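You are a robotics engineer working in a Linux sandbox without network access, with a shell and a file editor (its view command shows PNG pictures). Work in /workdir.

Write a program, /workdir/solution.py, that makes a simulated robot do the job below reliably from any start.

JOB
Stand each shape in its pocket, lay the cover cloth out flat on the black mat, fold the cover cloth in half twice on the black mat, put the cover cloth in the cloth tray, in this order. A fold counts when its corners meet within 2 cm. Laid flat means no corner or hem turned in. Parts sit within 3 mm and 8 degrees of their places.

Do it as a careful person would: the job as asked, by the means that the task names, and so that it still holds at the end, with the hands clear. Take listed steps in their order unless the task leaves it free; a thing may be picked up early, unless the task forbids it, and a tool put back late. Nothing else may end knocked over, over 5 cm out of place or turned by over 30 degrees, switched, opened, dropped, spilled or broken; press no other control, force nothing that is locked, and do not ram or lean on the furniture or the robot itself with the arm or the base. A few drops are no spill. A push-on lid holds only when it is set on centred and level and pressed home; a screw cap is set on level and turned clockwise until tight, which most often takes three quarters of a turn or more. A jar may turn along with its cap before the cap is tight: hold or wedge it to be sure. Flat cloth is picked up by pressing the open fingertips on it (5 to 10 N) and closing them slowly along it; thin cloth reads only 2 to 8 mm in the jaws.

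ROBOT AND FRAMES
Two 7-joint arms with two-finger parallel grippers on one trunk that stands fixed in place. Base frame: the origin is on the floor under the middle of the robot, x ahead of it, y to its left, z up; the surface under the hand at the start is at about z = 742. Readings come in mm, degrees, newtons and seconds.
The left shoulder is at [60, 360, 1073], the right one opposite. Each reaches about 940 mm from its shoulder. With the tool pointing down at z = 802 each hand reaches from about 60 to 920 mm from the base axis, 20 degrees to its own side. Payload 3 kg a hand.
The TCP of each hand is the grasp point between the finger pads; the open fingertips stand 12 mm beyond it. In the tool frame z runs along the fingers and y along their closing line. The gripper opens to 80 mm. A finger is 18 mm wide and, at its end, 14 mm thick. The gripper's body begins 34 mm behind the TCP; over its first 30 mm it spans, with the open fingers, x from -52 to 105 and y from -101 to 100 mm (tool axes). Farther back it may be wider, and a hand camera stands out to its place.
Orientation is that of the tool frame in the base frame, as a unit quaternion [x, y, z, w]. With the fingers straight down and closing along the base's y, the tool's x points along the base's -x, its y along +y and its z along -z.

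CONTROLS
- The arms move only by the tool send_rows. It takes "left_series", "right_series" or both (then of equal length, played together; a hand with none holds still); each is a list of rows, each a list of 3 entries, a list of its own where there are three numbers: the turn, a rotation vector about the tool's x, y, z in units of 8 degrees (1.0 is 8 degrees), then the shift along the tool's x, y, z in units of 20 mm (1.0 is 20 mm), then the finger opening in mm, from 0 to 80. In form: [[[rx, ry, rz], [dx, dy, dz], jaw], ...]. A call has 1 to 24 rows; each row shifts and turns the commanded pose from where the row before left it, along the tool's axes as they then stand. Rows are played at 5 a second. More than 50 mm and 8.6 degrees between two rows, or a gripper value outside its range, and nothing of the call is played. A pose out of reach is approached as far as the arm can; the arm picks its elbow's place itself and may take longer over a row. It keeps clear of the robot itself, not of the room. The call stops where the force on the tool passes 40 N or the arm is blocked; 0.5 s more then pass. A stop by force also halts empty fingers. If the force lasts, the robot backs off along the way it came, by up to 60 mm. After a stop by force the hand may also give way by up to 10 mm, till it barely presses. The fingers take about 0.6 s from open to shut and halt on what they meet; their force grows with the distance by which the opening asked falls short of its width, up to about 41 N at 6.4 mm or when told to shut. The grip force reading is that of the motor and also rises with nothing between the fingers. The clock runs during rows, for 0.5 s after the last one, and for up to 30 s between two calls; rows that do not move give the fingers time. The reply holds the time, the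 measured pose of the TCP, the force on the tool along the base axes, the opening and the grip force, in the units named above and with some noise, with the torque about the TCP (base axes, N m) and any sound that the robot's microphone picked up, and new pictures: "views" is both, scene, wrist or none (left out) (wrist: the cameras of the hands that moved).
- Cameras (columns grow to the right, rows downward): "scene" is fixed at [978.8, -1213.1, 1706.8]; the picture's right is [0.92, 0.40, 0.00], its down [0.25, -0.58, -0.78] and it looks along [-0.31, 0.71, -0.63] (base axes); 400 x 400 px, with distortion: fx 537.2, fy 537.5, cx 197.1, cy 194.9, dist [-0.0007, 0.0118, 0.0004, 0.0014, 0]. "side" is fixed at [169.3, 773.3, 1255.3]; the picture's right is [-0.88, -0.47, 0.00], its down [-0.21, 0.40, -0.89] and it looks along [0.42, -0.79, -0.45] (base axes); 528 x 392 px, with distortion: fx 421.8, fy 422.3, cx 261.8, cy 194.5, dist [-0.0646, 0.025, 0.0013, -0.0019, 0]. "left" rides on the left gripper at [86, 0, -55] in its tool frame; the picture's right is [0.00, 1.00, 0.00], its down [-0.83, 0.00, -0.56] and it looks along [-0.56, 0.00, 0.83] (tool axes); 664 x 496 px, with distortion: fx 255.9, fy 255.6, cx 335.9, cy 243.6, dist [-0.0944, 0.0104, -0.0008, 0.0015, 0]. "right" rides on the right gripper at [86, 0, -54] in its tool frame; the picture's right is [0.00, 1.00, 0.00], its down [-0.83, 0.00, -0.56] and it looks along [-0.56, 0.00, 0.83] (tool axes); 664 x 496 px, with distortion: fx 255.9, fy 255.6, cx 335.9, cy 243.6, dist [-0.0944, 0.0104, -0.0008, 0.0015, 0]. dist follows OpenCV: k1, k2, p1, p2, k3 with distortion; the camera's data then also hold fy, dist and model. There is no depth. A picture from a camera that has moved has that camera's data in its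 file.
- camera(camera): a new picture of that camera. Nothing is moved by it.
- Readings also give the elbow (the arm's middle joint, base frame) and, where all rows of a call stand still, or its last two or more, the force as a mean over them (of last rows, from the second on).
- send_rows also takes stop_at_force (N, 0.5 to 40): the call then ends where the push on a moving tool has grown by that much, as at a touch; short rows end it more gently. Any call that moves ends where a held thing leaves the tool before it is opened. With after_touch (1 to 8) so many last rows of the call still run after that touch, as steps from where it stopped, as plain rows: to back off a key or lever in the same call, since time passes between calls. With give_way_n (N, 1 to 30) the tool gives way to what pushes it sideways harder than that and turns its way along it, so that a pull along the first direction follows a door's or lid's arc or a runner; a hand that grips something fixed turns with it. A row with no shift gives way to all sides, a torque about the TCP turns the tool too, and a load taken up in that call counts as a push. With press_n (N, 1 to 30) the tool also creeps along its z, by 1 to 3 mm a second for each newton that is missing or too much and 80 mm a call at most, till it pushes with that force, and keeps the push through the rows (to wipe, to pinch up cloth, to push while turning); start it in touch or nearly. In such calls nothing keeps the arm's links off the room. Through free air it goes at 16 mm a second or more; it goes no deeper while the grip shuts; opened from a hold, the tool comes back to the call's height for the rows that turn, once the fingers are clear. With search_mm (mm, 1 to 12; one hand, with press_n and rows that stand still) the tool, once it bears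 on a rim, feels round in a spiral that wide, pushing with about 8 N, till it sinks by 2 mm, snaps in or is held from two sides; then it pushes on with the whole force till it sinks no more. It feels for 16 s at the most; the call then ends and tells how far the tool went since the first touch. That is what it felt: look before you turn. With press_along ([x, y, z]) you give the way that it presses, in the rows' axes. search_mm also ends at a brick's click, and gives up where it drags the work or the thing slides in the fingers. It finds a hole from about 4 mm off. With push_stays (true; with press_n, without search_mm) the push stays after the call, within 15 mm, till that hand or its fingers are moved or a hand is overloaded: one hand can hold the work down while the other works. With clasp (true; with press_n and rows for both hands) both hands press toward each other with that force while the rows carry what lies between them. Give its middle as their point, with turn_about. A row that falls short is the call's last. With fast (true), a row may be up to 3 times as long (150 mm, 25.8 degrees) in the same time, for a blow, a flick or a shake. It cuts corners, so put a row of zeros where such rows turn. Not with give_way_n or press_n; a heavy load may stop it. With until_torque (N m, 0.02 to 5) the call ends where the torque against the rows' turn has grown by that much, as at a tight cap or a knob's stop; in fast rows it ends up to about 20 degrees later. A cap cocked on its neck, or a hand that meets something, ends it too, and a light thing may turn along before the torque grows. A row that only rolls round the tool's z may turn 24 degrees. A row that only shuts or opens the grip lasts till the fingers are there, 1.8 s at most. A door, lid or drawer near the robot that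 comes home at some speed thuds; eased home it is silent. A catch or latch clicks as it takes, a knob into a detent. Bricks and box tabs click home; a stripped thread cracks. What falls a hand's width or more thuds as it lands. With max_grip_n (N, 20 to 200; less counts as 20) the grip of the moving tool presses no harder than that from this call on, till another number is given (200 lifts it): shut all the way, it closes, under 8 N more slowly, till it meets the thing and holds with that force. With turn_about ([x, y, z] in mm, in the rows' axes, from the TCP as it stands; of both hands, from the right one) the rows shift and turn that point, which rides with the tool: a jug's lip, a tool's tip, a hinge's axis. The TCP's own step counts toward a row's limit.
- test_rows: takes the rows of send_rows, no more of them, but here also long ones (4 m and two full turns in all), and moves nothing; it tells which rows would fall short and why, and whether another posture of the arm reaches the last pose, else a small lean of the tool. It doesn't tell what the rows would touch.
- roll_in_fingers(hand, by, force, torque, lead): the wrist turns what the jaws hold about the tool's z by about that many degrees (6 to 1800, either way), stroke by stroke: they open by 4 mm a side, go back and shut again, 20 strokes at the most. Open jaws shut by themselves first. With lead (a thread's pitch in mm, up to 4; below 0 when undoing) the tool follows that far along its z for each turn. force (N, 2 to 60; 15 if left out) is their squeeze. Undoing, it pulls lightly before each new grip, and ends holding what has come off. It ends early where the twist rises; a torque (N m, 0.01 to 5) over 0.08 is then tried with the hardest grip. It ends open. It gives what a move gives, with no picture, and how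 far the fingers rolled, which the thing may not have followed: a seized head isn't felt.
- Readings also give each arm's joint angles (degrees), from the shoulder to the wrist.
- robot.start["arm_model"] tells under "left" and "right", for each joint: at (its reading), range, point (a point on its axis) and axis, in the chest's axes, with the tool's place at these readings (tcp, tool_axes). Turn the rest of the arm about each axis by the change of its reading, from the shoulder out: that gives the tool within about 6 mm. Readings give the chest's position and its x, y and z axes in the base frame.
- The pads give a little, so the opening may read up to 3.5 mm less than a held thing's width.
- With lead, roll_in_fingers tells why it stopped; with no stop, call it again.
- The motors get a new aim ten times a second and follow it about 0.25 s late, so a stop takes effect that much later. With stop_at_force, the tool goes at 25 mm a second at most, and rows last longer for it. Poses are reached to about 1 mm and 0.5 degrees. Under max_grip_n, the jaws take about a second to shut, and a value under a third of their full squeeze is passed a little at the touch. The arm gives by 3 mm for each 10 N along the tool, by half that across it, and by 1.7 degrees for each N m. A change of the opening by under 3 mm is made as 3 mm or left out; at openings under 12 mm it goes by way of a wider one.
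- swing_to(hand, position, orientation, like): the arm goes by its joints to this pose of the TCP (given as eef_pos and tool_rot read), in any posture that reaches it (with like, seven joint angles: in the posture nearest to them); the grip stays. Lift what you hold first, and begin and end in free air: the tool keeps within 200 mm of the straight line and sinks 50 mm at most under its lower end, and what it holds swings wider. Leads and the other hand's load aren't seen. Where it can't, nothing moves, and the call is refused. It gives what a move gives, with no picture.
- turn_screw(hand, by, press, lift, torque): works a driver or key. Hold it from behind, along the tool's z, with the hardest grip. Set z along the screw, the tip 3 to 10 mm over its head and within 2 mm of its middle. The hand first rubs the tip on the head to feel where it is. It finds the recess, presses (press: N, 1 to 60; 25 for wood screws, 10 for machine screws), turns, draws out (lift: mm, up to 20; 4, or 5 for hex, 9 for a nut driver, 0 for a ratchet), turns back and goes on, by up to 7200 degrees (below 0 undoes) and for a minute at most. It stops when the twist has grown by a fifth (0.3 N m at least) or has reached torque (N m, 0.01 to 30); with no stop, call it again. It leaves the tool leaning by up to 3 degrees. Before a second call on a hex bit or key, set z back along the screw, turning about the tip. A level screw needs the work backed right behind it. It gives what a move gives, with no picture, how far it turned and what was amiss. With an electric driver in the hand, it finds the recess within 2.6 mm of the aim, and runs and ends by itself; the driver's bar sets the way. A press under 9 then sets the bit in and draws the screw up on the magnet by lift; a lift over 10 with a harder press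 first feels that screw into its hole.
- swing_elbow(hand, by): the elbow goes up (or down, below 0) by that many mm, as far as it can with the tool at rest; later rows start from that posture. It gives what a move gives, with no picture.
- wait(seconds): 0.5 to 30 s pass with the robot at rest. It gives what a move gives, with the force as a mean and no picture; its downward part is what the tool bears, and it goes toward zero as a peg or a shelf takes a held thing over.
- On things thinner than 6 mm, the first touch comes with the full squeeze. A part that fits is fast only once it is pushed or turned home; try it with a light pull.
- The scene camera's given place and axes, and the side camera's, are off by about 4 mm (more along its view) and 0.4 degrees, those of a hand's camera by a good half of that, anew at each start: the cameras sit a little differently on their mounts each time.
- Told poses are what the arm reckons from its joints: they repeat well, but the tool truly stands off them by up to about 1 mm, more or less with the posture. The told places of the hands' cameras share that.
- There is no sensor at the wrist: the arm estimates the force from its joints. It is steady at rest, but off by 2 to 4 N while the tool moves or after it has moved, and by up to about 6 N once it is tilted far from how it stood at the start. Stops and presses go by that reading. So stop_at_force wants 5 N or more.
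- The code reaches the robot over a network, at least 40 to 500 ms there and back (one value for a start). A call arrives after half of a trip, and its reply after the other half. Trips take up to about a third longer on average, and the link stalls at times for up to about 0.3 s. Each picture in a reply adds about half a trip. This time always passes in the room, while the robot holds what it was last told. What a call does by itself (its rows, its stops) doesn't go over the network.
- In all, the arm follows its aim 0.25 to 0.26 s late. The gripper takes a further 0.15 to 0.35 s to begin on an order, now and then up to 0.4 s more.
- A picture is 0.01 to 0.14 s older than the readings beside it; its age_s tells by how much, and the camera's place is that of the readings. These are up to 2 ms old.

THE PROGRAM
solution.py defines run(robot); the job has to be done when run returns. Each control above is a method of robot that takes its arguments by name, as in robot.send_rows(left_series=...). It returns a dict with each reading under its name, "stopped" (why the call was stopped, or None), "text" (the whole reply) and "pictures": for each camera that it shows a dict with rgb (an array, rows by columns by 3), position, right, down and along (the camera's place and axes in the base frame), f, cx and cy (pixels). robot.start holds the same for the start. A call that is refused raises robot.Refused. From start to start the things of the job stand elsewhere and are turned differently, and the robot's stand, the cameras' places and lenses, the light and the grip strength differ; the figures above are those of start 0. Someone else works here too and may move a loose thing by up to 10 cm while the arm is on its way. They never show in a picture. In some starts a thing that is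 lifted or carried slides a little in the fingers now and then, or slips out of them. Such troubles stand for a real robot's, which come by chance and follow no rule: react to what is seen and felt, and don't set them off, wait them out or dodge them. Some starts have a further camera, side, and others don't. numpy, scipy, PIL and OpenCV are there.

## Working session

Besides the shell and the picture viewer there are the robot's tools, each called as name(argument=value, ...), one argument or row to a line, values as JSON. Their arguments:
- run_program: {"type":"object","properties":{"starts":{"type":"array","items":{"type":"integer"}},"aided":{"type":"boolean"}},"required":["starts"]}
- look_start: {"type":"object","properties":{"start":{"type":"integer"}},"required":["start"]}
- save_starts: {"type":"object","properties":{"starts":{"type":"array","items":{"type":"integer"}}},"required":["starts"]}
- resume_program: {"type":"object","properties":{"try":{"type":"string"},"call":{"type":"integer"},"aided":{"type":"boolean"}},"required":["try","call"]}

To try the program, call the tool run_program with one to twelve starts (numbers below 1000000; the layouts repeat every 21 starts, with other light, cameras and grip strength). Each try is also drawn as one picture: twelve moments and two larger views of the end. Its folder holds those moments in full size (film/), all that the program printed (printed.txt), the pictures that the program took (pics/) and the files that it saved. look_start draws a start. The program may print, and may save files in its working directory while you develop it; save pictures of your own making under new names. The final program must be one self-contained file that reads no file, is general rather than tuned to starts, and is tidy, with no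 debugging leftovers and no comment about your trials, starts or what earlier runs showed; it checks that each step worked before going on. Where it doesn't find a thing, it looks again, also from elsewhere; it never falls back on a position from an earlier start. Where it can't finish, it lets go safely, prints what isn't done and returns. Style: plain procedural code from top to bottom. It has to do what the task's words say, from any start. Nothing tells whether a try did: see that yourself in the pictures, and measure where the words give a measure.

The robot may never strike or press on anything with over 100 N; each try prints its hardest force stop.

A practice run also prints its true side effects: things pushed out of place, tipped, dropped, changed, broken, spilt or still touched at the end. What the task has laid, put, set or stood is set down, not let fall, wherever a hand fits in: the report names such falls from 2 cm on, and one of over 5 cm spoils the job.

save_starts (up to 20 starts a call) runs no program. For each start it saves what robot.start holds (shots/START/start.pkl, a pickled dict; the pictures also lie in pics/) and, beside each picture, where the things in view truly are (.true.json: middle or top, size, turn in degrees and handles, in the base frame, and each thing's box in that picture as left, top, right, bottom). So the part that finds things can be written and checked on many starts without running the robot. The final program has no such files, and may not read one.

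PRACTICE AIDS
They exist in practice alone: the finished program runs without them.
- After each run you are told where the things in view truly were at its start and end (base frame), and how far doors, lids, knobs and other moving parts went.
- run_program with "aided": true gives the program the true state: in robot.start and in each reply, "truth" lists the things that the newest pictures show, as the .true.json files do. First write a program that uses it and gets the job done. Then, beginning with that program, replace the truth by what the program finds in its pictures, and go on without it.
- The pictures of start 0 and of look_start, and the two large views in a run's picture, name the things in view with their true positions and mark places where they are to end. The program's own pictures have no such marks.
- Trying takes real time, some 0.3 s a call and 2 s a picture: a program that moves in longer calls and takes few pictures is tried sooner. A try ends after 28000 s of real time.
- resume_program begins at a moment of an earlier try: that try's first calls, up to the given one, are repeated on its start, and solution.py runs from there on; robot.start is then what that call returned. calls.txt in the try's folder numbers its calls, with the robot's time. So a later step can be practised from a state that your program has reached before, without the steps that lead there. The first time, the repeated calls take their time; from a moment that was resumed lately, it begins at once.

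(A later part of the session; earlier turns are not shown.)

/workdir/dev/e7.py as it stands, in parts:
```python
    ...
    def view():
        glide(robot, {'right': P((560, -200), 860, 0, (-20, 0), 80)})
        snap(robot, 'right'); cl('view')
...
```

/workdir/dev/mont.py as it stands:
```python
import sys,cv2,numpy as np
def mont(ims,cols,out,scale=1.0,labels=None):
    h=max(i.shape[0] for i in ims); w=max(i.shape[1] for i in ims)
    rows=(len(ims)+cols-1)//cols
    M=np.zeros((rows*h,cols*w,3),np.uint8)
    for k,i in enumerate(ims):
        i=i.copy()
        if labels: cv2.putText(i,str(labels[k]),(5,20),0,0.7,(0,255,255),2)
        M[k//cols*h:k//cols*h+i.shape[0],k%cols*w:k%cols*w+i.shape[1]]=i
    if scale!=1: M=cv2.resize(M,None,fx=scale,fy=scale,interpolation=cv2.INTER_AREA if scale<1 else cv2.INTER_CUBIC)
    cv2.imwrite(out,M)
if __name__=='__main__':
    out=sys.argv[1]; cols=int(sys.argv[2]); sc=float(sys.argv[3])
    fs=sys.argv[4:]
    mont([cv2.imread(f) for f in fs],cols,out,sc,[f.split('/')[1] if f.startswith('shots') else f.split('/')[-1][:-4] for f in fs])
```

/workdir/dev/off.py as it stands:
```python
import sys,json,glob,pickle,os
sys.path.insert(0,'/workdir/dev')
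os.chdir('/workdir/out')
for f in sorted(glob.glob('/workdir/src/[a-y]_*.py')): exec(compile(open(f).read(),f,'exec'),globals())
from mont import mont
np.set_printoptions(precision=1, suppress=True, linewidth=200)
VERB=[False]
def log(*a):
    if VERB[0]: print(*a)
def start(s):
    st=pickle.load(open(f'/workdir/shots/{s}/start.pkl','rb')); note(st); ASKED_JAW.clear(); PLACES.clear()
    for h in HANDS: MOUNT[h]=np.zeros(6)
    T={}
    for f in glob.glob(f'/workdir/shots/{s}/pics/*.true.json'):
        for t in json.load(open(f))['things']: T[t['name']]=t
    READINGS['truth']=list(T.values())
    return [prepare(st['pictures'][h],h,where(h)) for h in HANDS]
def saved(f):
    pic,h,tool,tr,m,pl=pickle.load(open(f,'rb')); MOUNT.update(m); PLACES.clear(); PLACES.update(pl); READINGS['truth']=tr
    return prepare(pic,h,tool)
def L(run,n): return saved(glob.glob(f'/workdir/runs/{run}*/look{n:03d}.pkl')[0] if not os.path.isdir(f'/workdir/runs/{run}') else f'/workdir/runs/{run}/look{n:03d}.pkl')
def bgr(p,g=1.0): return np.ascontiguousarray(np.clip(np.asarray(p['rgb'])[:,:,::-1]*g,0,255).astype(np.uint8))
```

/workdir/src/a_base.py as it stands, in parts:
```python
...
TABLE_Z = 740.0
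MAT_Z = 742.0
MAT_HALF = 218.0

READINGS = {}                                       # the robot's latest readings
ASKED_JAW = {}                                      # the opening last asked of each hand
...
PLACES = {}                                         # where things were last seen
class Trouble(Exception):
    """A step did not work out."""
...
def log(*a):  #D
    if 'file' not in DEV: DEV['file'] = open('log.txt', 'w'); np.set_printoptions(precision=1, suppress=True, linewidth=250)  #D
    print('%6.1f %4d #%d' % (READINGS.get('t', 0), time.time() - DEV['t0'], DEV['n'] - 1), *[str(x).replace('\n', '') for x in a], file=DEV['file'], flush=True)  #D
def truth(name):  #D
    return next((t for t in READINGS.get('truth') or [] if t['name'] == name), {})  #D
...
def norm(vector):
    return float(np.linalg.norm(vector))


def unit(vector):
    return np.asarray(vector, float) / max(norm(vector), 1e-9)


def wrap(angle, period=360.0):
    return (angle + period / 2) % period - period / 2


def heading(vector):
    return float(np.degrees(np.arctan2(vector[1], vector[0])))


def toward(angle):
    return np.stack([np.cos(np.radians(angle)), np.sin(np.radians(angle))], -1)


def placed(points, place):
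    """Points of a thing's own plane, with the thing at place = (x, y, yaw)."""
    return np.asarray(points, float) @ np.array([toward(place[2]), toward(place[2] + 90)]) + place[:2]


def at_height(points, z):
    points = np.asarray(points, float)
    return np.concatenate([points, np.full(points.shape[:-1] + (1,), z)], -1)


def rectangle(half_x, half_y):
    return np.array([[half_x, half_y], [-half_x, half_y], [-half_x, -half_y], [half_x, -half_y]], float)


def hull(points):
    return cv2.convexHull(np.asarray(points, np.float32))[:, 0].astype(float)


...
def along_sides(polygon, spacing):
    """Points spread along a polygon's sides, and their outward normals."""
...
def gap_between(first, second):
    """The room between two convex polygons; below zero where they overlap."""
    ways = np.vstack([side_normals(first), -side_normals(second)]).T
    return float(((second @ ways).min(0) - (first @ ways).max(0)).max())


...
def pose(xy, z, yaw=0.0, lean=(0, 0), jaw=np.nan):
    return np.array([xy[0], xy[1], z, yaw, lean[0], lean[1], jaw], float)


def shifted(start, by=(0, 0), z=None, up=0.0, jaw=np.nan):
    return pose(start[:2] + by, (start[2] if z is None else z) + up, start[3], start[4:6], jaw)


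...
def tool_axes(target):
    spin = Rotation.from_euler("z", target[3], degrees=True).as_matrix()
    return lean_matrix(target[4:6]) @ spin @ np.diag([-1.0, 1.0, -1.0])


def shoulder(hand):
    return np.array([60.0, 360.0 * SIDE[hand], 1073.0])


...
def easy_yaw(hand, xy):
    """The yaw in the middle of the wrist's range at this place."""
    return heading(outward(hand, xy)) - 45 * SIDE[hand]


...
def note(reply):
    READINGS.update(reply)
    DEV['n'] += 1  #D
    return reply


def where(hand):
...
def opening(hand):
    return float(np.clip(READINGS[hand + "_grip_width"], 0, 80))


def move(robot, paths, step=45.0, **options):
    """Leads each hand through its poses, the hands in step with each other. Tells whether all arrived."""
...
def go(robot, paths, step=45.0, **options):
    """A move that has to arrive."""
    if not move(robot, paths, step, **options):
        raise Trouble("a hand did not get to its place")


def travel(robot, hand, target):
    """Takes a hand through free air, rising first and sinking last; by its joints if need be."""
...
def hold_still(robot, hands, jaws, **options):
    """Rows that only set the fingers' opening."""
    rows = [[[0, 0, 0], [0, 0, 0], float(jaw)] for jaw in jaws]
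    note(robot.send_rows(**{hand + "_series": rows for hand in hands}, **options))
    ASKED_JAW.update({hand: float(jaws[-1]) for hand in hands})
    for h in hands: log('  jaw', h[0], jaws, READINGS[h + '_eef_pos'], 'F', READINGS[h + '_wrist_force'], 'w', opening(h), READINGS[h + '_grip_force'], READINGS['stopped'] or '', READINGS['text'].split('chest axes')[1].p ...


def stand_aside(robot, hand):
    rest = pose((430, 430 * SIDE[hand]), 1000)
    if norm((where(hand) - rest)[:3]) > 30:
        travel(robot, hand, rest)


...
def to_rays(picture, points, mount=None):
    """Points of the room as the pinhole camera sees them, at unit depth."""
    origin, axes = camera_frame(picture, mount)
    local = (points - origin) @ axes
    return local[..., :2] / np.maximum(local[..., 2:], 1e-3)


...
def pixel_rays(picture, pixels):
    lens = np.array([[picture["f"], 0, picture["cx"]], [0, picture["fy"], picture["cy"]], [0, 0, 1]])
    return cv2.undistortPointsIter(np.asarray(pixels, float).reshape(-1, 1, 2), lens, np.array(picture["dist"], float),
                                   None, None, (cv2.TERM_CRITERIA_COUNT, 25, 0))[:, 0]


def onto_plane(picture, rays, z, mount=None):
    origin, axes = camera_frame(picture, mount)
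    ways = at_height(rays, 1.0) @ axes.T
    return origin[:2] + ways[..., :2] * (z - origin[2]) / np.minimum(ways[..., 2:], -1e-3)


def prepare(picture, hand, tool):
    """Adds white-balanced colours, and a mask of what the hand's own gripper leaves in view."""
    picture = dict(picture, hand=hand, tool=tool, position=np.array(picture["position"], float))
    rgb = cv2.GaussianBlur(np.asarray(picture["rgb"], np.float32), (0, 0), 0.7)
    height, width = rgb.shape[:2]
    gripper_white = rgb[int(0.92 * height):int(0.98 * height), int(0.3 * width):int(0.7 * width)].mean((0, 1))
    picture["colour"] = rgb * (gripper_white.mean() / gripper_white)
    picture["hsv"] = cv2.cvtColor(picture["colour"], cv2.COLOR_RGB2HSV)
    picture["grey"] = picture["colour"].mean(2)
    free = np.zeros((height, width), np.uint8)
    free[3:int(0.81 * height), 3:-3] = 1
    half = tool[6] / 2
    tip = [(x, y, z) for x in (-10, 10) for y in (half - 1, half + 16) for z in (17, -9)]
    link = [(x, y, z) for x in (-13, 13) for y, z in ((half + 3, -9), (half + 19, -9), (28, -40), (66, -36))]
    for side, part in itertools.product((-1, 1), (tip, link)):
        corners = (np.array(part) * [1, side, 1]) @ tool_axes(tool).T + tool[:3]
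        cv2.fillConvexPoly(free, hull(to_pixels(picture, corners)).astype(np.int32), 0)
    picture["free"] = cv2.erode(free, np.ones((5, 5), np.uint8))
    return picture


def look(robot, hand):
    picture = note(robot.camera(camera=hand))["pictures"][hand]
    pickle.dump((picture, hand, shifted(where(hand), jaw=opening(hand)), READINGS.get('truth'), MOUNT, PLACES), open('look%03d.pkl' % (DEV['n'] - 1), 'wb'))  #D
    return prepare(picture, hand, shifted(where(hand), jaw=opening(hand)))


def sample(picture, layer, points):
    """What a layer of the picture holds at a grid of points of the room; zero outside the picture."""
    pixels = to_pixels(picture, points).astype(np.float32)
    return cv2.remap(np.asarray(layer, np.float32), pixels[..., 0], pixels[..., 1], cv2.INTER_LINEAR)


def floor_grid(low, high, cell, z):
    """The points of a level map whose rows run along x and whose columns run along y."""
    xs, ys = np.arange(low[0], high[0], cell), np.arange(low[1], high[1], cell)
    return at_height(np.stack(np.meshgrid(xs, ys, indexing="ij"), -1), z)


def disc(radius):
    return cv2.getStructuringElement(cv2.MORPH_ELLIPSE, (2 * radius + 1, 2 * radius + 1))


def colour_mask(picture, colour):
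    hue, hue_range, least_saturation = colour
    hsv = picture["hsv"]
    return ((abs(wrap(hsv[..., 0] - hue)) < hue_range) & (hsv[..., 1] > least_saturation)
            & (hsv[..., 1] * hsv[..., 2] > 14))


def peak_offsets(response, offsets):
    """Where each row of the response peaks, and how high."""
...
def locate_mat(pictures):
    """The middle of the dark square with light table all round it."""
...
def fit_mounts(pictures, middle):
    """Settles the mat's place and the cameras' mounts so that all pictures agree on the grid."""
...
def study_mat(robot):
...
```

View /workdir/out/m1.png

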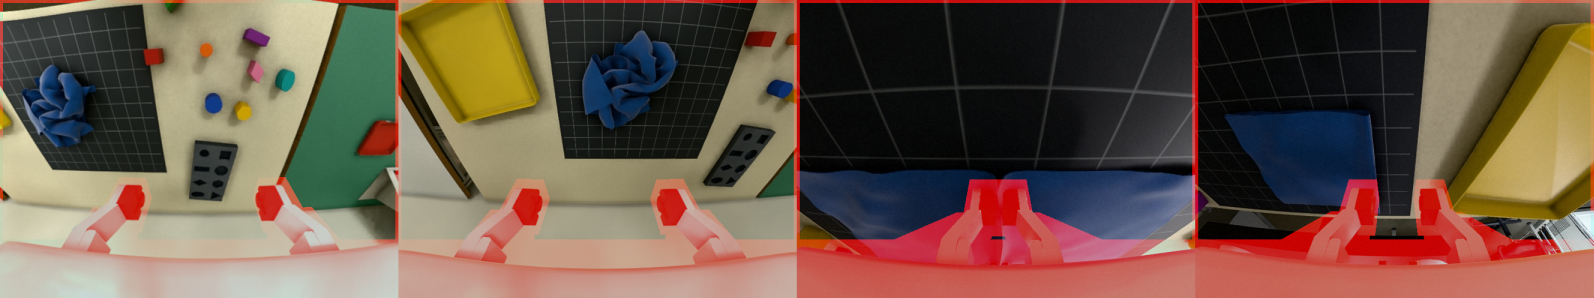

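```bash
cd /workdir && sed -i 's/^MAT_HALF = 218.0/MAT_HALF = 218.0\nGRID_LINES = np.arange(-180, 181, 40.0)/; s/(28, -40), (66, -36))\]/(half \/ 2 + 8, -38), (half \/ 2 + 44, -34))]/' src/a_base.py && cat > src/b_shapes.py <<'E'


# ---------------------------------------------------------------- finding the board and the shapes

BOARD = rectangle(124, 62)
BOARD_TOP = 760.0
POCKET_FLOOR = 745.0
POCKET_PLAY = 2.0
UPRIGHT_REACH = 782.0       # from the shoulder, with the fingers straight down
CIRCLE = toward(np.arange(0, 360, 15))

# Outlines lie as they do in the board. A colour is a hue, its range and the least saturation.
# A shape looks the same after a turn by its period; grips are the headings along which fingers may close.
SHAPES = {
    "square": dict(outline=rectangle(14, 14), height=45, colour=(4, 11, 0.6),
                   pocket=(-93, 31), period=90, grips=(0,)),
    "thick cylinder": dict(outline=20 * CIRCLE, height=36, colour=(222, 20, 0.5),
                           pocket=(-31, 31), period=15, grips=(0,)),
    "hexagon": dict(outline=19 * CIRCLE[::4], height=42, colour=(47, 11, 0.72),
                    pocket=(31, 31), period=60, grips=(90,)),
    "triangle": dict(outline=22 * CIRCLE[6::8], height=40, colour=(120, 20, 0.62),
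                     pocket=(93, 31), period=120, grips=(90,)),
    "thin cylinder": dict(outline=12 * CIRCLE, height=50, colour=(24, 9, 0.72),
                          pocket=(-93, -31), period=15, grips=(0,)),
    "slab": dict(outline=rectangle(9, 22), height=36, colour=(300, 24, 0.45),
                 pocket=(-31, -31), period=180, grips=(0, 90)),
    "diamond": dict(outline=CIRCLE[::6] * [14, 23], height=40, colour=(340, 14, 0.35),
                    pocket=(31, -31), period=180, grips=(31.3, -31.3)),
    "oval": dict(outline=CIRCLE * [13.5, 22], height=38, colour=(180, 17, 0.6),
                 pocket=(93, -31), period=180, grips=(0,)),
}


def pocket_place(name, board):
    return np.append(placed(SHAPES[name]["pocket"], board), board[2])


def board_edges():
    """Points on the rims of the board and its pockets, with normals that point to the lighter side."""
    points, normals = along_sides(BOARD, 8)
    for shape in SHAPES.values():
        rim, out = along_sides(shape["outline"], 6)
        points = np.vstack([points, rim + POCKET_PLAY * out + shape["pocket"]])
        normals = np.vstack([normals, out])
    return points, normals


def fit_board(picture, board):
    """Draws a guess of the board's place onto the edges in view. Also gives the share of them that fit."""
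    points, normals = board_edges()
    board = np.array(board, float)
    tinted = (picture["hsv"][..., 1] > 0.45) & (picture["hsv"][..., 1] * picture["hsv"][..., 2] > 18)
    for search in (8, 5, 3, 2):
        offsets = np.arange(-search - 2, search + 2.1, 0.5)
        probes = at_height(placed(points[:, None] + normals[:, None] * offsets[:, None], board), BOARD_TOP)
        grey = cv2.GaussianBlur(sample(picture, picture["grey"], probes), (5, 1), 1.0)
        rise = grey[:, 6:-2] - grey[:, 2:-6]
        on_rim = (abs(points) >= BOARD[0]).any(1)
        rise[on_rim] = abs(rise[on_rim])
        found, strength = peak_offsets(rise, offsets[4:-4])
        ways, arms = placed(normals, (0, 0, board[2])), placed(points, (0, 0, board[2]))
        wall_shows = ((picture["position"][:2] - arms - board[:2]) * ways).sum(1) * np.where(on_rim, 1, -1) > 0
        in_view = (sample(picture, picture["free"] * ~tinted, probes).min(1) > 0.5) & ~(wall_shows & on_rim)
        good = in_view & (strength > 0.07 * grey.mean(1) + 1) & (abs(found) < search - 0.3)
        if good.sum() < 20:
            return board, 0.0
        levers = np.column_stack([ways, np.radians(arms[:, 0] * ways[:, 1] - arms[:, 1] * ways[:, 0])])
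        change = np.zeros(3)
        for _ in range(5):
            weights = good * np.where(wall_shows, 0.4, 1) / np.hypot(1, (found - levers @ change) / (search / 5))
            change = np.linalg.lstsq(levers * weights[:, None], found * weights, rcond=None)[0]
        board += change
    return board, float((good & (abs(found - levers @ change) < 1)).sum() / max(in_view.sum(), 50))


def locate_board(picture):
    """Searches a picture for eight pockets, each either dark or filled by its own shape."""
    cell = 3.0
    grid = floor_grid((250, -150), (1120, 650), cell, BOARD_TOP)
    grey = cv2.medianBlur(sample(picture, np.where(picture["free"], picture["grey"], 255), grid), 3)
    grey[grey == 0] = 255
    filled = cv2.morphologyEx(grey, cv2.MORPH_CLOSE, disc(9))
    dark = (grey < 0.75 * filled) & (filled < 0.55 * np.percentile(picture["grey"], 85))
    signs = []
    for shape in SHAPES.values():
        top = at_height(grid[..., :2], POCKET_FLOOR + shape["height"])
        sign = np.maximum(dark, sample(picture, colour_mask(picture, shape["colour"]), top))
        signs.append(cv2.GaussianBlur(sign, (0, 0), 2.5) - cv2.GaussianBlur(sign, (0, 0), 9))
    guesses = []
    for yaw in range(0, 360, 4):
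        score = 0
        for name, sign in zip(SHAPES, signs):
            row, column = pocket_place(name, (0, 0, yaw))[:2] / cell
            score = score + cv2.warpAffine(sign, np.array([[1, 0, -column], [0, 1, -row]]), sign.shape[::-1])
        guesses.append((score.max(), *grid[np.unravel_index(score.argmax(), score.shape)][:2], yaw))
    _, x, y, yaw = max(guesses)
    return max((fit_board(picture, (x, y, yaw + flip)) for flip in (0, 180)), key=lambda fit: fit[1])


def body(name, side=None):
    """A shape's corners above the middle of its foot, standing or else lying on the side that faces that heading."""
    shape = SHAPES[name]
    corners = np.vstack([at_height(shape["outline"], 0), at_height(shape["outline"], shape["height"])])
    if side is None:
        return corners
    down, across = corners[:, :2] @ toward(side), corners[:, :2] @ toward(side + 90)
    return np.column_stack([corners[:, 2] - shape["height"] / 2, across, down.max() - down])


def blobs(picture, name):
    """Patches of a shape's colour: how far each extends in all directions, and where nothing hides its edge."""
    mask = cv2.morphologyEx(colour_mask(picture, SHAPES[name]["colour"]).astype(np.uint8), cv2.MORPH_OPEN, disc(1))
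    others = np.any([colour_mask(picture, SHAPES[other]["colour"]) for other in SHAPES if other != name], 0)
    others = cv2.morphologyEx(others.astype(np.uint8), cv2.MORPH_OPEN, disc(2))
    hidden = cv2.dilate(others, disc(4)) | (picture["free"] == 0)
    found = []
    for contour in cv2.findContours(mask, cv2.RETR_EXTERNAL, cv2.CHAIN_APPROX_NONE)[0]:
        if cv2.contourArea(contour) > 120:
            pixels = contour[:, 0]
            rays = pixel_rays(picture, pixels)
            columns, rows = pixels[(rays @ CIRCLE.T).argmax(0)].T
            found.append(dict(middle=rays.mean(0), extent=(rays @ CIRCLE.T).max(0), sure=hidden[rows, columns] == 0))
    return found


def outline_misfit(picture, blob, corners):
    """By how many mm the outline of these corners passes the patch, in each direction."""
    misfit = (to_rays(picture, corners) @ CIRCLE.T).max(0) - blob["extent"]
    misfit *= (corners.mean(0) - picture["position"]) @ np.array(picture["along"])
    return np.where(blob["sure"] | (misfit < 0), misfit, 0.05 * misfit)


def resting_misfit(guess, picture, blob, corners):
    """Guess holds a place and how much the patch's edge is swollen by blur."""
    corners = np.column_stack([placed(corners[:, :2], guess), corners[:, 2]])
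    return np.append(outline_misfit(picture, blob, corners) + guess[3] * blob["sure"], 3 * guess[3])


def fit_resting(picture, blob, corners, yaws):
    """The place at which these corners best match a patch, and the misfit left."""
    middle = onto_plane(picture, blob["middle"], corners[:, 2].mean())
    fits = [least_squares(resting_misfit, [*middle, yaw, 0], args=(picture, blob, corners), max_nfev=15) for yaw in yaws]
    best = min(fits, key=lambda fit: fit.cost)
    return best.x[:3], float(np.sqrt(2 * best.cost / max(blob["sure"].sum(), 1)) + 2 * (1 - blob["sure"].mean()) ** 2)


def find_shape(picture, name):
    """Where a shape is and how it rests, with the misfit of that reading; None if it isn't seen."""
    shape, board = SHAPES[name], PLACES["board"]
    readings = []
    for blob in blobs(picture, name):
        middle = onto_plane(picture, blob["middle"], BOARD_TOP + 5)
        depth = (at_height(middle, BOARD_TOP) - picture["position"]) @ np.array(picture["along"])
        size = (blob["extent"] + np.roll(blob["extent"], len(CIRCLE) // 2)).max() * depth
        if not (20 < size < 110 and 200 < middle[0] < 1100 and -250 < middle[1] < 680):
            continue
        pocket = pocket_place(name, board)
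        if norm(middle - pocket[:2]) < 30:
            corners = body(name) + [0, 0, POCKET_FLOOR]
            corners[:, 2] = np.maximum(corners[:, 2], BOARD_TOP)
            place, misfit = fit_resting(picture, blob, corners, [pocket[2]])
            if norm(place[:2] - pocket[:2]) < 6:
                readings.append(dict(place=pocket, misfit=misfit - 0.3, foot=POCKET_FLOOR, side=None, seated=True))
        foot = MAT_Z if abs(middle - PLACES["mat"]).max() < MAT_HALF else TABLE_Z
        if gap_between(placed(BOARD, board), middle + CIRCLE) < 0:
            foot = BOARD_TOP
        place, misfit = fit_resting(picture, blob, body(name) + [0, 0, foot], range(5, shape["period"], 40))
        readings.append(dict(place=place, misfit=misfit, foot=foot, side=None, seated=False))
    return min((reading for reading in readings if reading["misfit"] < 3), key=lambda r: r["misfit"], default=None)


def survey(robot):
    """Finds the board and the shapes, looking from further places as long as one is missing or in doubt."""
    stand_aside(robot, "right")
    edge = PLACES["mat"][1] + MAT_HALF
    views = [(700, 170, 980, 0), (520, 200, 1000, -15), (400, 280, 980, -15), (620, 370, 980, -10),
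             (560, 10, 980, -15), (780, 250, 930, 5), (330, 80, 980, -20)]
    pictures, boards = [], []
    for x, y, z, lean in views:
        travel(robot, "left", pose((x, edge + y), z, 0, (lean, 0), 80))
        pictures.append(look(robot, "left"))
        boards.append(locate_board(pictures[-1]))
        board, share = max(boards, key=lambda fit: fit[1])
        log('BOARD', boards[-1], truth('shape board').get('centre'), truth('shape board').get('yaw'))  #D
        if share < 0.45:
            continue
        board_seen(board)
        for name in SHAPES:
            readings = filter(None, (find_shape(picture, name) for picture in pictures))
            PLACES[name] = min(readings, key=lambda reading: reading["misfit"], default=None)
        if all(PLACES[name] and PLACES[name]["misfit"] < 1.1 for name in SHAPES):
            break
    if share < 0.45:
        raise Trouble("the board is not to be seen")
    for name in SHAPES: log('SHAPE', name, PLACES[name], true_shape(name))  #D


def true_shape(name):  #D
    t = next((t for t in READINGS.get('truth') or [] if name[:6] in t['name']), {})  #D
    return [t.get(k) for k in ('centre', 'yaw', 'tilt', 'foot_top_z')]  #D
def board_seen(board):
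    """Notes the board's place. If it has shifted without being dragged, it now belongs where it was put."""
    home = PLACES.setdefault("board home", board)
    before = PLACES.get("board", board)
    if norm((board - before)[:2]) > 20:
        PLACES["board home"] = home + board - before
        log('BOARD JUMP', before, board)  #D
    PLACES["board"] = board


def footprint(name):
    shape = PLACES[name]
    place = pocket_place(name, PLACES["board"]) if shape["seated"] else shape["place"]
    return placed(hull(body(name, shape["side"])[:, :2]), place)


def seated_shapes():
    return [name for name in SHAPES if PLACES.get(name) and PLACES[name]["seated"]]


def loose_shapes():
    return [name for name in SHAPES if PLACES.get(name) and not PLACES[name]["seated"]]


# ---------------------------------------------------------------- handling the shapes

GRIP_DEPTH = 4.0            # of the grasp point under a shape's top


def grip_span(name, closing):
    """A shape's width along a heading of its own, and the middle of that width."""
    extent = SHAPES[name]["outline"] @ toward(closing)
    return np.ptp(extent), toward(closing) * (extent.max() + extent.min()) / 2


def grip_pose(name, place, foot, grip, jaw=np.nan):
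    """A grip is a closing heading on the shape and the side (90 or -90) that the camera faces."""
    closing, facing = grip
    spot = placed(grip_span(name, closing)[1], place)
    middle = easy_yaw("left", spot)
    yaw = middle + wrap(place[2] + closing + facing - middle)
    return pose(spot, foot + SHAPES[name]["height"] - GRIP_DEPTH, yaw, jaw=jaw)


def grip_merit(name, place, grip):
    """Mostly the room that the fingers have, less a little for a wrist turned far."""
    target = grip_pose(name, place, TABLE_Z, grip)
    twist = abs(target[3] - easy_yaw("left", target))
    if twist > 145 or norm(target[:2] - shoulder("left")[:2]) > UPRIGHT_REACH + 12:
        return -np.inf
    obstacles = [footprint(other) for other in SHAPES if other != name and PLACES[other]]
    obstacles = [outline for outline in obstacles if norm(outline.mean(0) - target[:2]) < 100]
    if gap_between(placed(BOARD, PLACES["board"]), target[:2] + CIRCLE) > 0:
        obstacles.append(placed(BOARD, PLACES["board"]))
    half = grip_span(name, grip[0])[0] / 2
    fingers = [placed(rectangle(10, 8) + [0, side * (half + 8)], (*target[:2], target[3])) for side in (-1, 1)]
    room = min([gap_between(finger, outline) for finger in fingers for outline in obstacles] + [12])
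    return room - twist / 60


def best_grip(name, place, like):
    """The best of the grips that hold the shape just as the given one does."""
    grips = [(like[0] + turn, like[1]) for turn in range(0, 360, SHAPES[name]["period"])]
    return max((grip_merit(name, place, grip), grip) for grip in grips)


def plan_transfer(name, goal):
    """The merit of the best way to move a shape to a place, with its grips at the start and at the goal."""
    plans = []
    for like in itertools.product(SHAPES[name]["grips"], (90, -90)):
        (first, take), (second, leave) = best_grip(name, PLACES[name]["place"], like), best_grip(name, goal, like)
        plans.append((min(first, second + 3) + 0.2 * (first + second), take, leave))
    return max(plans)


def holds_shape(name, grip):
    return -5 < opening("left") - grip_span(name, grip[0])[0] < 3


def take_shape(robot, name, grip):
    """Grips a standing shape, after a close look at it."""
    shape = PLACES[name]
    jaw = grip_span(name, grip[0])[0] + float(np.clip(grip_merit(name, shape["place"], grip) + 3, 7, 14))
    travel(robot, "left", shifted(grip_pose(name, shape["place"], shape["foot"], grip), z=845, jaw=jaw))
    close = find_shape(look(robot, "left"), name)
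    log('CLOSE', name, close, true_shape(name))  #D
    if not close or close["side"] is not None or norm((close["place"] - shape["place"])[:2]) > 10:
        raise Trouble(f"the {name} is not where it was seen")
    turn = wrap(close["place"][2] - shape["place"][2], SHAPES[name]["period"])
    target = grip_pose(name, (*close["place"][:2], shape["place"][2] + turn), close["foot"], grip, jaw)
    go(robot, {"left": shifted(target, z=815)})
    go(robot, {"left": target}, step=10, stop_at_force=12)
    hold_still(robot, ["left"], [0])
    if not holds_shape(name, grip):
        raise Trouble(f"the {name} is not rightly in the fingers")


def held_misfit(guess, picture, blob, name, grip):
    """Guess holds the shape's shift and turn in the tool's axes, and the swelling of the patch's edge."""
    axes, foot = held_frame(name, grip, picture["tool"], guess)
    misfit = outline_misfit(picture, blob, body(name) @ axes.T + foot) + guess[6] * blob["sure"]
    return np.append(misfit, guess / [30, 1, 5, 1, 15, 8, 1])


def held_frame(name, grip, tool, slide):
    """The axes and the foot's middle of a shape in the hand, which has slid by so much."""
    ideal = grip_pose(name, (0, 0, 0), 0, grip)
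    axes = tool_axes(tool) @ Rotation.from_rotvec(slide[3:6], degrees=True).as_matrix() @ tool_axes(ideal).T
    return axes, tool[:3] + tool_axes(tool) @ slide[:3] - axes @ ideal[:3]


def slide_in_hand(picture, name, grip):
    """How far the held shape sits off its ideal place between the fingers."""
    fits = [least_squares(held_misfit, np.zeros(7), args=(picture, blob, name, grip), loss="soft_l1", f_scale=0.5)
            for blob in blobs(dict(picture, free=np.ones_like(picture["free"])), name)
            if norm(blob["middle"] - to_rays(picture, picture["tool"][:3])) < 0.35]
    if not fits or not holds_shape(name, grip):
        raise Trouble(f"the {name} has left the fingers")
    best = min(fits, key=lambda fit: fit.cost)
    log('HELD', name, grip, best.x, 'cost %.1f' % best.cost, 'est foot', held_frame(name, grip, picture['tool'], best.x)[1], true_shape(name))  #D
    return best.x[:6]


def setting_pose(name, place, foot, grip, slide):
    """The pose at which a shape that has slid in the hand stands upright at a place."""
    ideal = grip_pose(name, place, foot, grip)
    target = pose(ideal, ideal[2], ideal[3] + slide[5], toward(ideal[3]) * slide[4])
    target[:3] -= tool_axes(target) @ slide[:3]
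    return target


def let_go(robot, by=7):
    hold_still(robot, ["left"], [min(opening("left") + by, 80)] * 2)
    go(robot, {"left": shifted(where("left"), z=850)})


def seat_shape(robot, name, grip):
    """Carries the held shape to its pocket and lowers it to the pocket's floor."""
    above = shifted(grip_pose(name, pocket_place(name, PLACES["board"]), POCKET_FLOOR, grip), z=855)
    travel(robot, "left", above)
    for attempt in range(3):
        picture = look(robot, "left")
        slide = slide_in_hand(picture, name, grip)
        board, share = fit_board(picture, PLACES["board"])
        log('BOARD', board, share, truth('shape board').get('centre'), truth('shape board').get('yaw'))  #D
        if share < 0.4:
            raise Trouble("the board is not where it was seen")
        board_seen(board)
        target = setting_pose(name, pocket_place(name, board), POCKET_FLOOR, grip, slide)
        over_rim = shifted(target, up=BOARD_TOP - POCKET_FLOOR + 7)
        go(robot, {"left": [shifted(target, z=845), over_rim]})
        move(robot, {"left": [shifted(over_rim, up=-1), shifted(target, up=-3)]}, step=5, stop_at_force=7)
        if where("left")[2] > target[2] + 6 and attempt > 0:
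            hold_still(robot, ["left"], [0] * 3, press_n=8, search_mm=5)
        log('SEAT', name, attempt, where('left') - target)  #D
        if where("left")[2] < target[2] + 6 and holds_shape(name, grip):
            PLACES[name].update(seated=True, foot=POCKET_FLOOR)
            return
        go(robot, {"left": shifted(where("left"), z=855)})
    raise Trouble(f"the {name} does not go into its pocket")


def free_spot(name, near, keep_out=()):
    """A place with room round it, close to the given one and amid things known to stand on the table."""
    mat = PLACES["mat"] + rectangle(MAT_HALF, MAT_HALF)
    things = [placed(BOARD, PLACES["board"]), mat] + [footprint(other) for other in loose_shapes() if other != name]
    PLACES["table"] = hull(np.vstack(things + [footprint(name), PLACES.get("table", mat)]))
    merits = []
    for spot in floor_grid((300, 0), (800, 560), 15.0, 0)[..., :2].reshape(-1, 2):
        if (cv2.pointPolygonTest(PLACES["table"].astype(np.float32), tuple(spot), True) > 10
                and norm(spot - shoulder("left")[:2]) < 680):
            room = min(gap_between(spot + 24 * CIRCLE[::3], outline) for outline in things + list(keep_out))
            merits.append((min(room, 40) - norm(spot - near[:2]) / 25, *spot))
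    return np.array(max(merits)[1:])


def park_shape(robot, name, grip, keep_out=()):
    """Stands the held shape on a free part of the table."""
    spot = free_spot(name, PLACES[name]["place"], keep_out)
    yaw = easy_yaw("left", spot) + np.clip(where("left")[3] - easy_yaw("left", spot), -120, 120)
    place = np.append(spot, yaw - sum(grip))
    travel(robot, "left", shifted(grip_pose(name, place, TABLE_Z, grip), z=855))
    target = setting_pose(name, place, TABLE_Z, grip, slide_in_hand(look(robot, "left"), name, grip))
    go(robot, {"left": shifted(target, up=15)}, step=25)
    move(robot, {"left": shifted(target, up=-8)}, step=5, stop_at_force=6)
    let_go(robot)
    PLACES[name].update(place=place, foot=TABLE_Z)


def transfer_shape(robot, name, keep_out=None):
    """Moves a shape into its pocket, or else out of the given area."""
    goal = pocket_place(name, PLACES["board"]) if keep_out is None else PLACES[name]["place"]
    merit, take, leave = plan_transfer(name, goal)
    log('TRANSFER', name, merit, take, leave, 'park' if keep_out is not None else '')  #D
    if merit == -np.inf:
        raise Trouble(f"the {name} is out of reach")
    take_shape(robot, name, take)
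    if keep_out is not None:
        park_shape(robot, name, take, [keep_out])
        return
    try:
        seat_shape(robot, name, leave)
    except Trouble:
        if holds_shape(name, take):
            park_shape(robot, name, take)
        raise
    let_go(robot)


def pocket_distance(name, board):
    return norm(pocket_place(name, board)[:2] - shoulder("left")[:2])


def drag_board(robot, goal):
    """Slides the board to a place, holding it by a shape that already stands in it."""
    board = PLACES["board"]
    goal = np.append(goal[:2], board[2] + wrap(goal[2] - board[2]))
    way = unit((goal - board)[:2])
    handles = []
    for name in seated_shapes():
        arm = pocket_place(name, board)[:2] - board[:2]
        round_shape = SHAPES[name]["period"] < 30
        for closing, turn, facing in itertools.product(SHAPES[name]["grips"], range(0, 360, SHAPES[name]["period"]), (90, -90)):
            grip = (closing + turn, facing)
            merit = min(grip_merit(name, pocket_place(name, place), grip) for place in (board, (board + goal) / 2, goal))
            merit -= abs(arm @ toward(heading(way) + 90)) / 15 + (30 - arm @ way / 5) * round_shape + 5 * (name == "oval")
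            handles.append((merit, name, grip))
    merit, name, grip = max(handles, default=(-np.inf, None, None))
    log('DRAG', board, goal, merit, name, grip)  #D
    if merit == -np.inf:
        raise Trouble("the board cannot be got hold of")
    jaw = grip_span(name, grip[0])[0] + 9
    travel(robot, "left", shifted(grip_pose(name, pocket_place(name, board), POCKET_FLOOR, grip), z=850, jaw=jaw))
    seen, share = fit_board(look(robot, "left"), board)
    if share < 0.4:
        raise Trouble("the board is not where it was seen")
    start = grip_pose(name, pocket_place(name, seen), POCKET_FLOOR, grip)
    go(robot, {"left": shifted(start, z=815)})
    go(robot, {"left": shifted(start, z=BOARD_TOP + 19)}, step=10, stop_at_force=12)
    hold_still(robot, ["left"], [0])
    if not holds_shape(name, grip):
        raise Trouble(f"the {name} is not rightly in the fingers")
    end = grip_pose(name, pocket_place(name, goal), POCKET_FLOOR, grip)
    move(robot, {"left": shifted(end, z=where("left")[2])}, step=8, stop_at_force=20)
    PLACES["board"] = goal + np.append((where("left") - end)[:2], where("left")[3] - end[3])
    let_go(robot)
    board, share = locate_board(look(robot, "left"))
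    log('BOARD dragged', board, share, truth('shape board').get('centre'), truth('shape board').get('yaw'))  #D
    if share < 0.4:
        raise Trouble("the board is not where it was dragged")
    PLACES["board"] = board


def mat_overlap(outline):
    return max(0.0, 8 - gap_between(outline, PLACES["mat"] + rectangle(MAT_HALF, MAT_HALF)))


def bring_board_nearer(robot):
    """One step toward having all empty pockets within reach: clears the board's way, or drags it."""
    board = PLACES["board"]
    empty = [name for name in SHAPES if name not in seated_shapes()]
    plans = []
    for shift in itertools.product(range(-260, 1, 10), range(-60, 51, 10), (-15, 0, 15)):
        goal = board + shift
        if max(pocket_distance(name, goal) for name in empty) < UPRIGHT_REACH - 8:
            swept = hull(np.vstack([placed(BOARD, board), placed(BOARD, goal)]))
            in_way = [name for name in loose_shapes() if gap_between(footprint(name), swept) < 14]
            cost = norm(shift) + abs(shift[2]) + 30 * len(in_way)
            plans.append((cost + 10 * (mat_overlap(swept) + mat_overlap(placed(BOARD, goal))), shift, in_way, swept))
    if not plans:
        raise Trouble("the board is out of reach")
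    _, shift, in_way, swept = min(plans, key=lambda plan: plan[0])
    if in_way:
        name = max(in_way, key=lambda name: plan_transfer(name, PLACES[name]["place"]))
        transfer_shape(robot, name, keep_out=swept)
    else:
        drag_board(robot, board + shift)


def settle_board(robot):
    """Leaves the board close to where it belongs, and as far off the mat as that allows."""
    home = PLACES["board home"]
    for _ in range(3):
        board = PLACES["board"]
        goals = [home + (x, y, turn) for x, y, turn in itertools.product(range(-36, 37, 6), range(-36, 37, 6), range(-18, 19, 6))
                 if norm((x, y)) <= 37]
        goal = min(goals, key=lambda goal: mat_overlap(placed(BOARD, goal)) + norm(goal - home) / 8)
        if (norm((board - home)[:2]) < 43 and abs(wrap(board[2] - home[2])) < 24
                and mat_overlap(placed(BOARD, board)) < mat_overlap(placed(BOARD, goal)) + 12):
            return
        drag_board(robot, goal)
    raise Trouble("the board is not back in its place")


def stand_shapes(robot):
    """Goes on until a fresh survey shows every shape in its pocket."""
    for _ in range(12):
        try:
            survey(robot)
            if len(seated_shapes()) == len(SHAPES):
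                settle_board(robot)
                return
            for _ in range(30):
                if not loose_shapes():
                    break
                near = [name for name in loose_shapes() if pocket_distance(name, PLACES["board"]) < UPRIGHT_REACH]
                if near:
                    merits = [plan_transfer(name, pocket_place(name, PLACES["board"]))[0] - SHAPES[name]["height"] / 4
                              for name in near]
                    transfer_shape(robot, near[int(np.argmax(merits))])
                else:
                    bring_board_nearer(robot)
        except Trouble as trouble:
            print("Looking again:", trouble)
            log('TROUBLE', trouble)  #D
            if where("left")[2] < 840:
                let_go(robot, by=7 if ASKED_JAW["left"] == 0 else 0)
    raise Trouble("not all shapes are in their pockets with the board in its place")
E
cat > src/z_main.py <<'E'


def run(robot):
    note(robot.start)
    study_mat(robot)
    stand_shapes(robot)
E
cat > dev/build.sh <<'E'
#!/bin/bash
# build.sh [main file] ; with "final" strips the development lines
cd /workdir
if [ "$1" = final ]; then cat src/[a-y]_*.py src/z_main.py | grep -v '#D$' > solution.py
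else cat src/[a-y]_*.py ${1:-src/z_main.py} > solution.py; fi
python3 -m py_compile solution.py && wc -l solution.py
E
chmod +x dev/build.sh; cat > dev/t2.py <<'E'
exec(open('/workdir/dev/off.py').read())
for s in range(0,21):
    P=start(s); t=time.time(); m=locate_mat(P); PLACES['mat']=fit_mounts(P,m); p=P[0]; t1=time.time()
    b,sh=locate_board(p); T=truth('shape board'); PLACES['board']=b; t2=time.time()
    out=''
    for n in SHAPES:
        r=find_shape(p,n); c,y,_,_=true_shape(n)
        out+=' | -' if not r else ' | %.0f %.0f m%.1f'%(norm(r['place'][:2]-c[:2]),wrap(r['place'][2]-y,SHAPES[n]['period']),r['misfit'])
    print(s,PLACES['mat']-truth('black mat')['top'][:2],b[:2]-T['centre'][:2],'%.1f %.2f'%(wrap(b[2]-T['yaw']),sh),out)
print(t1-t,t2-t1,time.time()-t2)
E
python3 dev/t2.py
```

```text
0 [ 1.1 -0.1] [ 2.3 -0.4] -0.0 0.78  | 2 1 m1.4 | 1 4 m0.9 | 1 -0 m1.0 | 8 2 m2.5 | 2 4 m0.7 | 1 -1 m1.6 | 2 -1 m0.7 | 1 0 m0.9
1 [-0.5 -1.1] [-1.2 -0.7] -0.4 0.88  | 1 2 m1.4 | 2 -0 m1.6 | 0 2 m0.8 | - | 1 1 m0.6 | 1 1 m1.9 | 4 2 m1.6 | 1 1 m1.1
2 [ 1.9 -2.1] [ 2.8 -1.8] 0.3 0.87  | 4 0 m1.6 | 3 0 m1.2 | 4 1 m0.8 | 10 -1 m2.3 | 4 -3 m0.6 | 4 1 m1.8 | 2 1 m1.4 | 3 1 m1.1
3 [-2.1 -1.3] [-0.9 -1.5] -0.7 0.67  | 4 -6 m1.6 | 1 5 m1.0 | 1 -4 m1.3 | 12 -2 m3.0 | 2 -2 m0.6 | 1 -2 m1.9 | 1 -1 m1.7 | 1 2 m1.3
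4 [1.2 1.2] [1.6 1.7] 0.4 0.81  | 3 -1 m1.3 | 2 -4 m0.8 | 1 -2 m1.0 | 7 1 m2.3 | 3 6 m0.6 | 2 0 m1.4 | 3 -1 m1.5 | 3 -2 m1.0
5 [ 0.5 -0.9] [-0.3 -0.8] 0.3 0.81  | 1 -1 m1.2 | 1 2 m0.7 | 2 2 m1.4 | 4 1 m1.9 | 1 -2 m0.7 | 1 1 m1.4 | 1 -3 m2.1 | 1 1 m1.5
6 [-0.3 -1.5] [ 0.7 -0.8] -0.3 0.80  | 2 -1 m1.5 | 2 2 m0.8 | 2 18 m1.6 | 5 -3 m2.4 | 1 -3 m0.7 | 2 1 m2.2 | 4 4 m2.4 | 1 0 m1.2
7 [ 1.2 -1.6] [ 1.9 -0.7] 0.3 0.81  | 2 -1 m1.6 | 2 -0 m1.3 | 2 0 m1.4 | 6 -1 m2.7 | 3 -2 m0.9 | 2 -1 m2.2 | 2 -1 m1.7 | 2 -0 m1.3
8 [-2.9 -1.4] [-4.6 -0.9] 0.1 0.82  | 2 -1 m1.1 | 3 -6 m0.8 | 3 -1 m1.1 | 9 -1 m2.0 | 3 -6 m0.6 | 4 0 m1.4 | 2 2 m1.4 | 3 1 m1.0
9 [ 0.5 -1.2] [ 0.2 -0.9] 0.3 0.84  | 2 1 m1.9 | 0 4 m0.4 | 2 -6 m1.7 | 6 -1 m2.8 | 1 -6 m0.8 | 2 -8 m2.1 | 1 0 m1.6 | 1 -1 m1.2
10 [-1.4  0.9] [ -4.6 -67.2] 179.5 0.16  | 1 -2 m1.5 | 2 5 m0.8 | 2 10 m1.1 | 7 -1 m1.9 | 5 -4 m1.2 | 0 0 m2.1 | 0 2 m2.3 | 2 2 m1.3
11 [-1.6 -2.3] [-1.9 -1.1] 0.2 0.80  | 3 -4 m1.4 | 2 3 m0.7 | 2 1 m0.8 | 7 1 m2.9 | 2 0 m0.6 | 2 -13 m2.4 | 2 -0 m1.7 | 1 2 m0.8
12 [ 3.  -2.8] [ 3.6 -2.9] -0.6 0.78  | 8 -2 m1.7 | 5 -3 m0.9 | 4 -1 m1.0 | 4 0 m1.9 | 3 7 m0.8 | 5 -1 m1.7 | 5 -2 m2.0 | 4 -1 m1.0
13 [ 1.1 -0.4] [-0.7 -0.5] 0.4 0.87  | 0 -1 m1.2 | 1 1 m0.8 | 1 -3 m0.9 | 6 0 m2.2 | 1 -6 m0.8 | 1 1 m2.0 | 0 -5 m1.9 | 1 -0 m1.2
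14 [-1.5 -1.6] [-1. -2.] 0.2 0.81  | 1 4 m1.5 | 2 -6 m0.9 | 4 4 m0.9 | 6 2 m2.9 | 2 3 m1.1 | 1 -0 m1.7 | 1 1 m1.9 | 2 -1 m1.2
15 [-1.6 -1. ] [-1.4 -1.2] 0.3 0.77  | 1 -0 m1.6 | 0 7 m0.5 | 1 3 m1.2 | 5 1 m2.2 | 1 1 m0.6 | 1 -1 m1.8 | 1 1 m1.7 | 0 -2 m1.2
16 [-1.7 -2.4] [-1.3 -1.9] 0.0 0.88  | - | - | 2 -5 m1.8 | 3 2 m2.4 | - | - | - | 3 1 m1.3
17 [-2.1 -0.7] [-2.9 -0.7] 0.4 0.78  | 2 3 m1.9 | 1 -2 m1.0 | 2 -2 m1.2 | 4 1 m2.9 | 2 0 m0.8 | 2 1 m1.8 | 2 -1 m2.2 | 2 2 m1.5
18 [-2.1  0.3] [-1.9  0.3] -0.0 0.80  | 2 1 m1.5 | 2 6 m0.8 | 3 9 m1.2 | 4 2 m2.1 | 2 6 m0.4 | 2 2 m1.6 | 1 0 m1.4 | 2 1 m0.9
19 [-2.2 -1.1] [-2.1  1. ] -0.0 0.70  | 2 1 m1.5 | 3 0 m1.1 | 3 6 m1.2 | 2 2 m2.5 | 4 -5 m0.9 | 1 1 m1.9 | 3 -4 m2.4 | 4 7 m1.2
20 [ 0.7 -1. ] [ 0.9 -0.3] 0.7 0.76  | 1 -1 m1.6 | 1 7 m1.2 | - | 5 1 m1.9 | 1 5 m0.7 | 1 0 m1.7 | 1 4 m1.8 | 1 3 m1.0
0.07071828842163086 0.2745530605316162 0.2875697612762451
```

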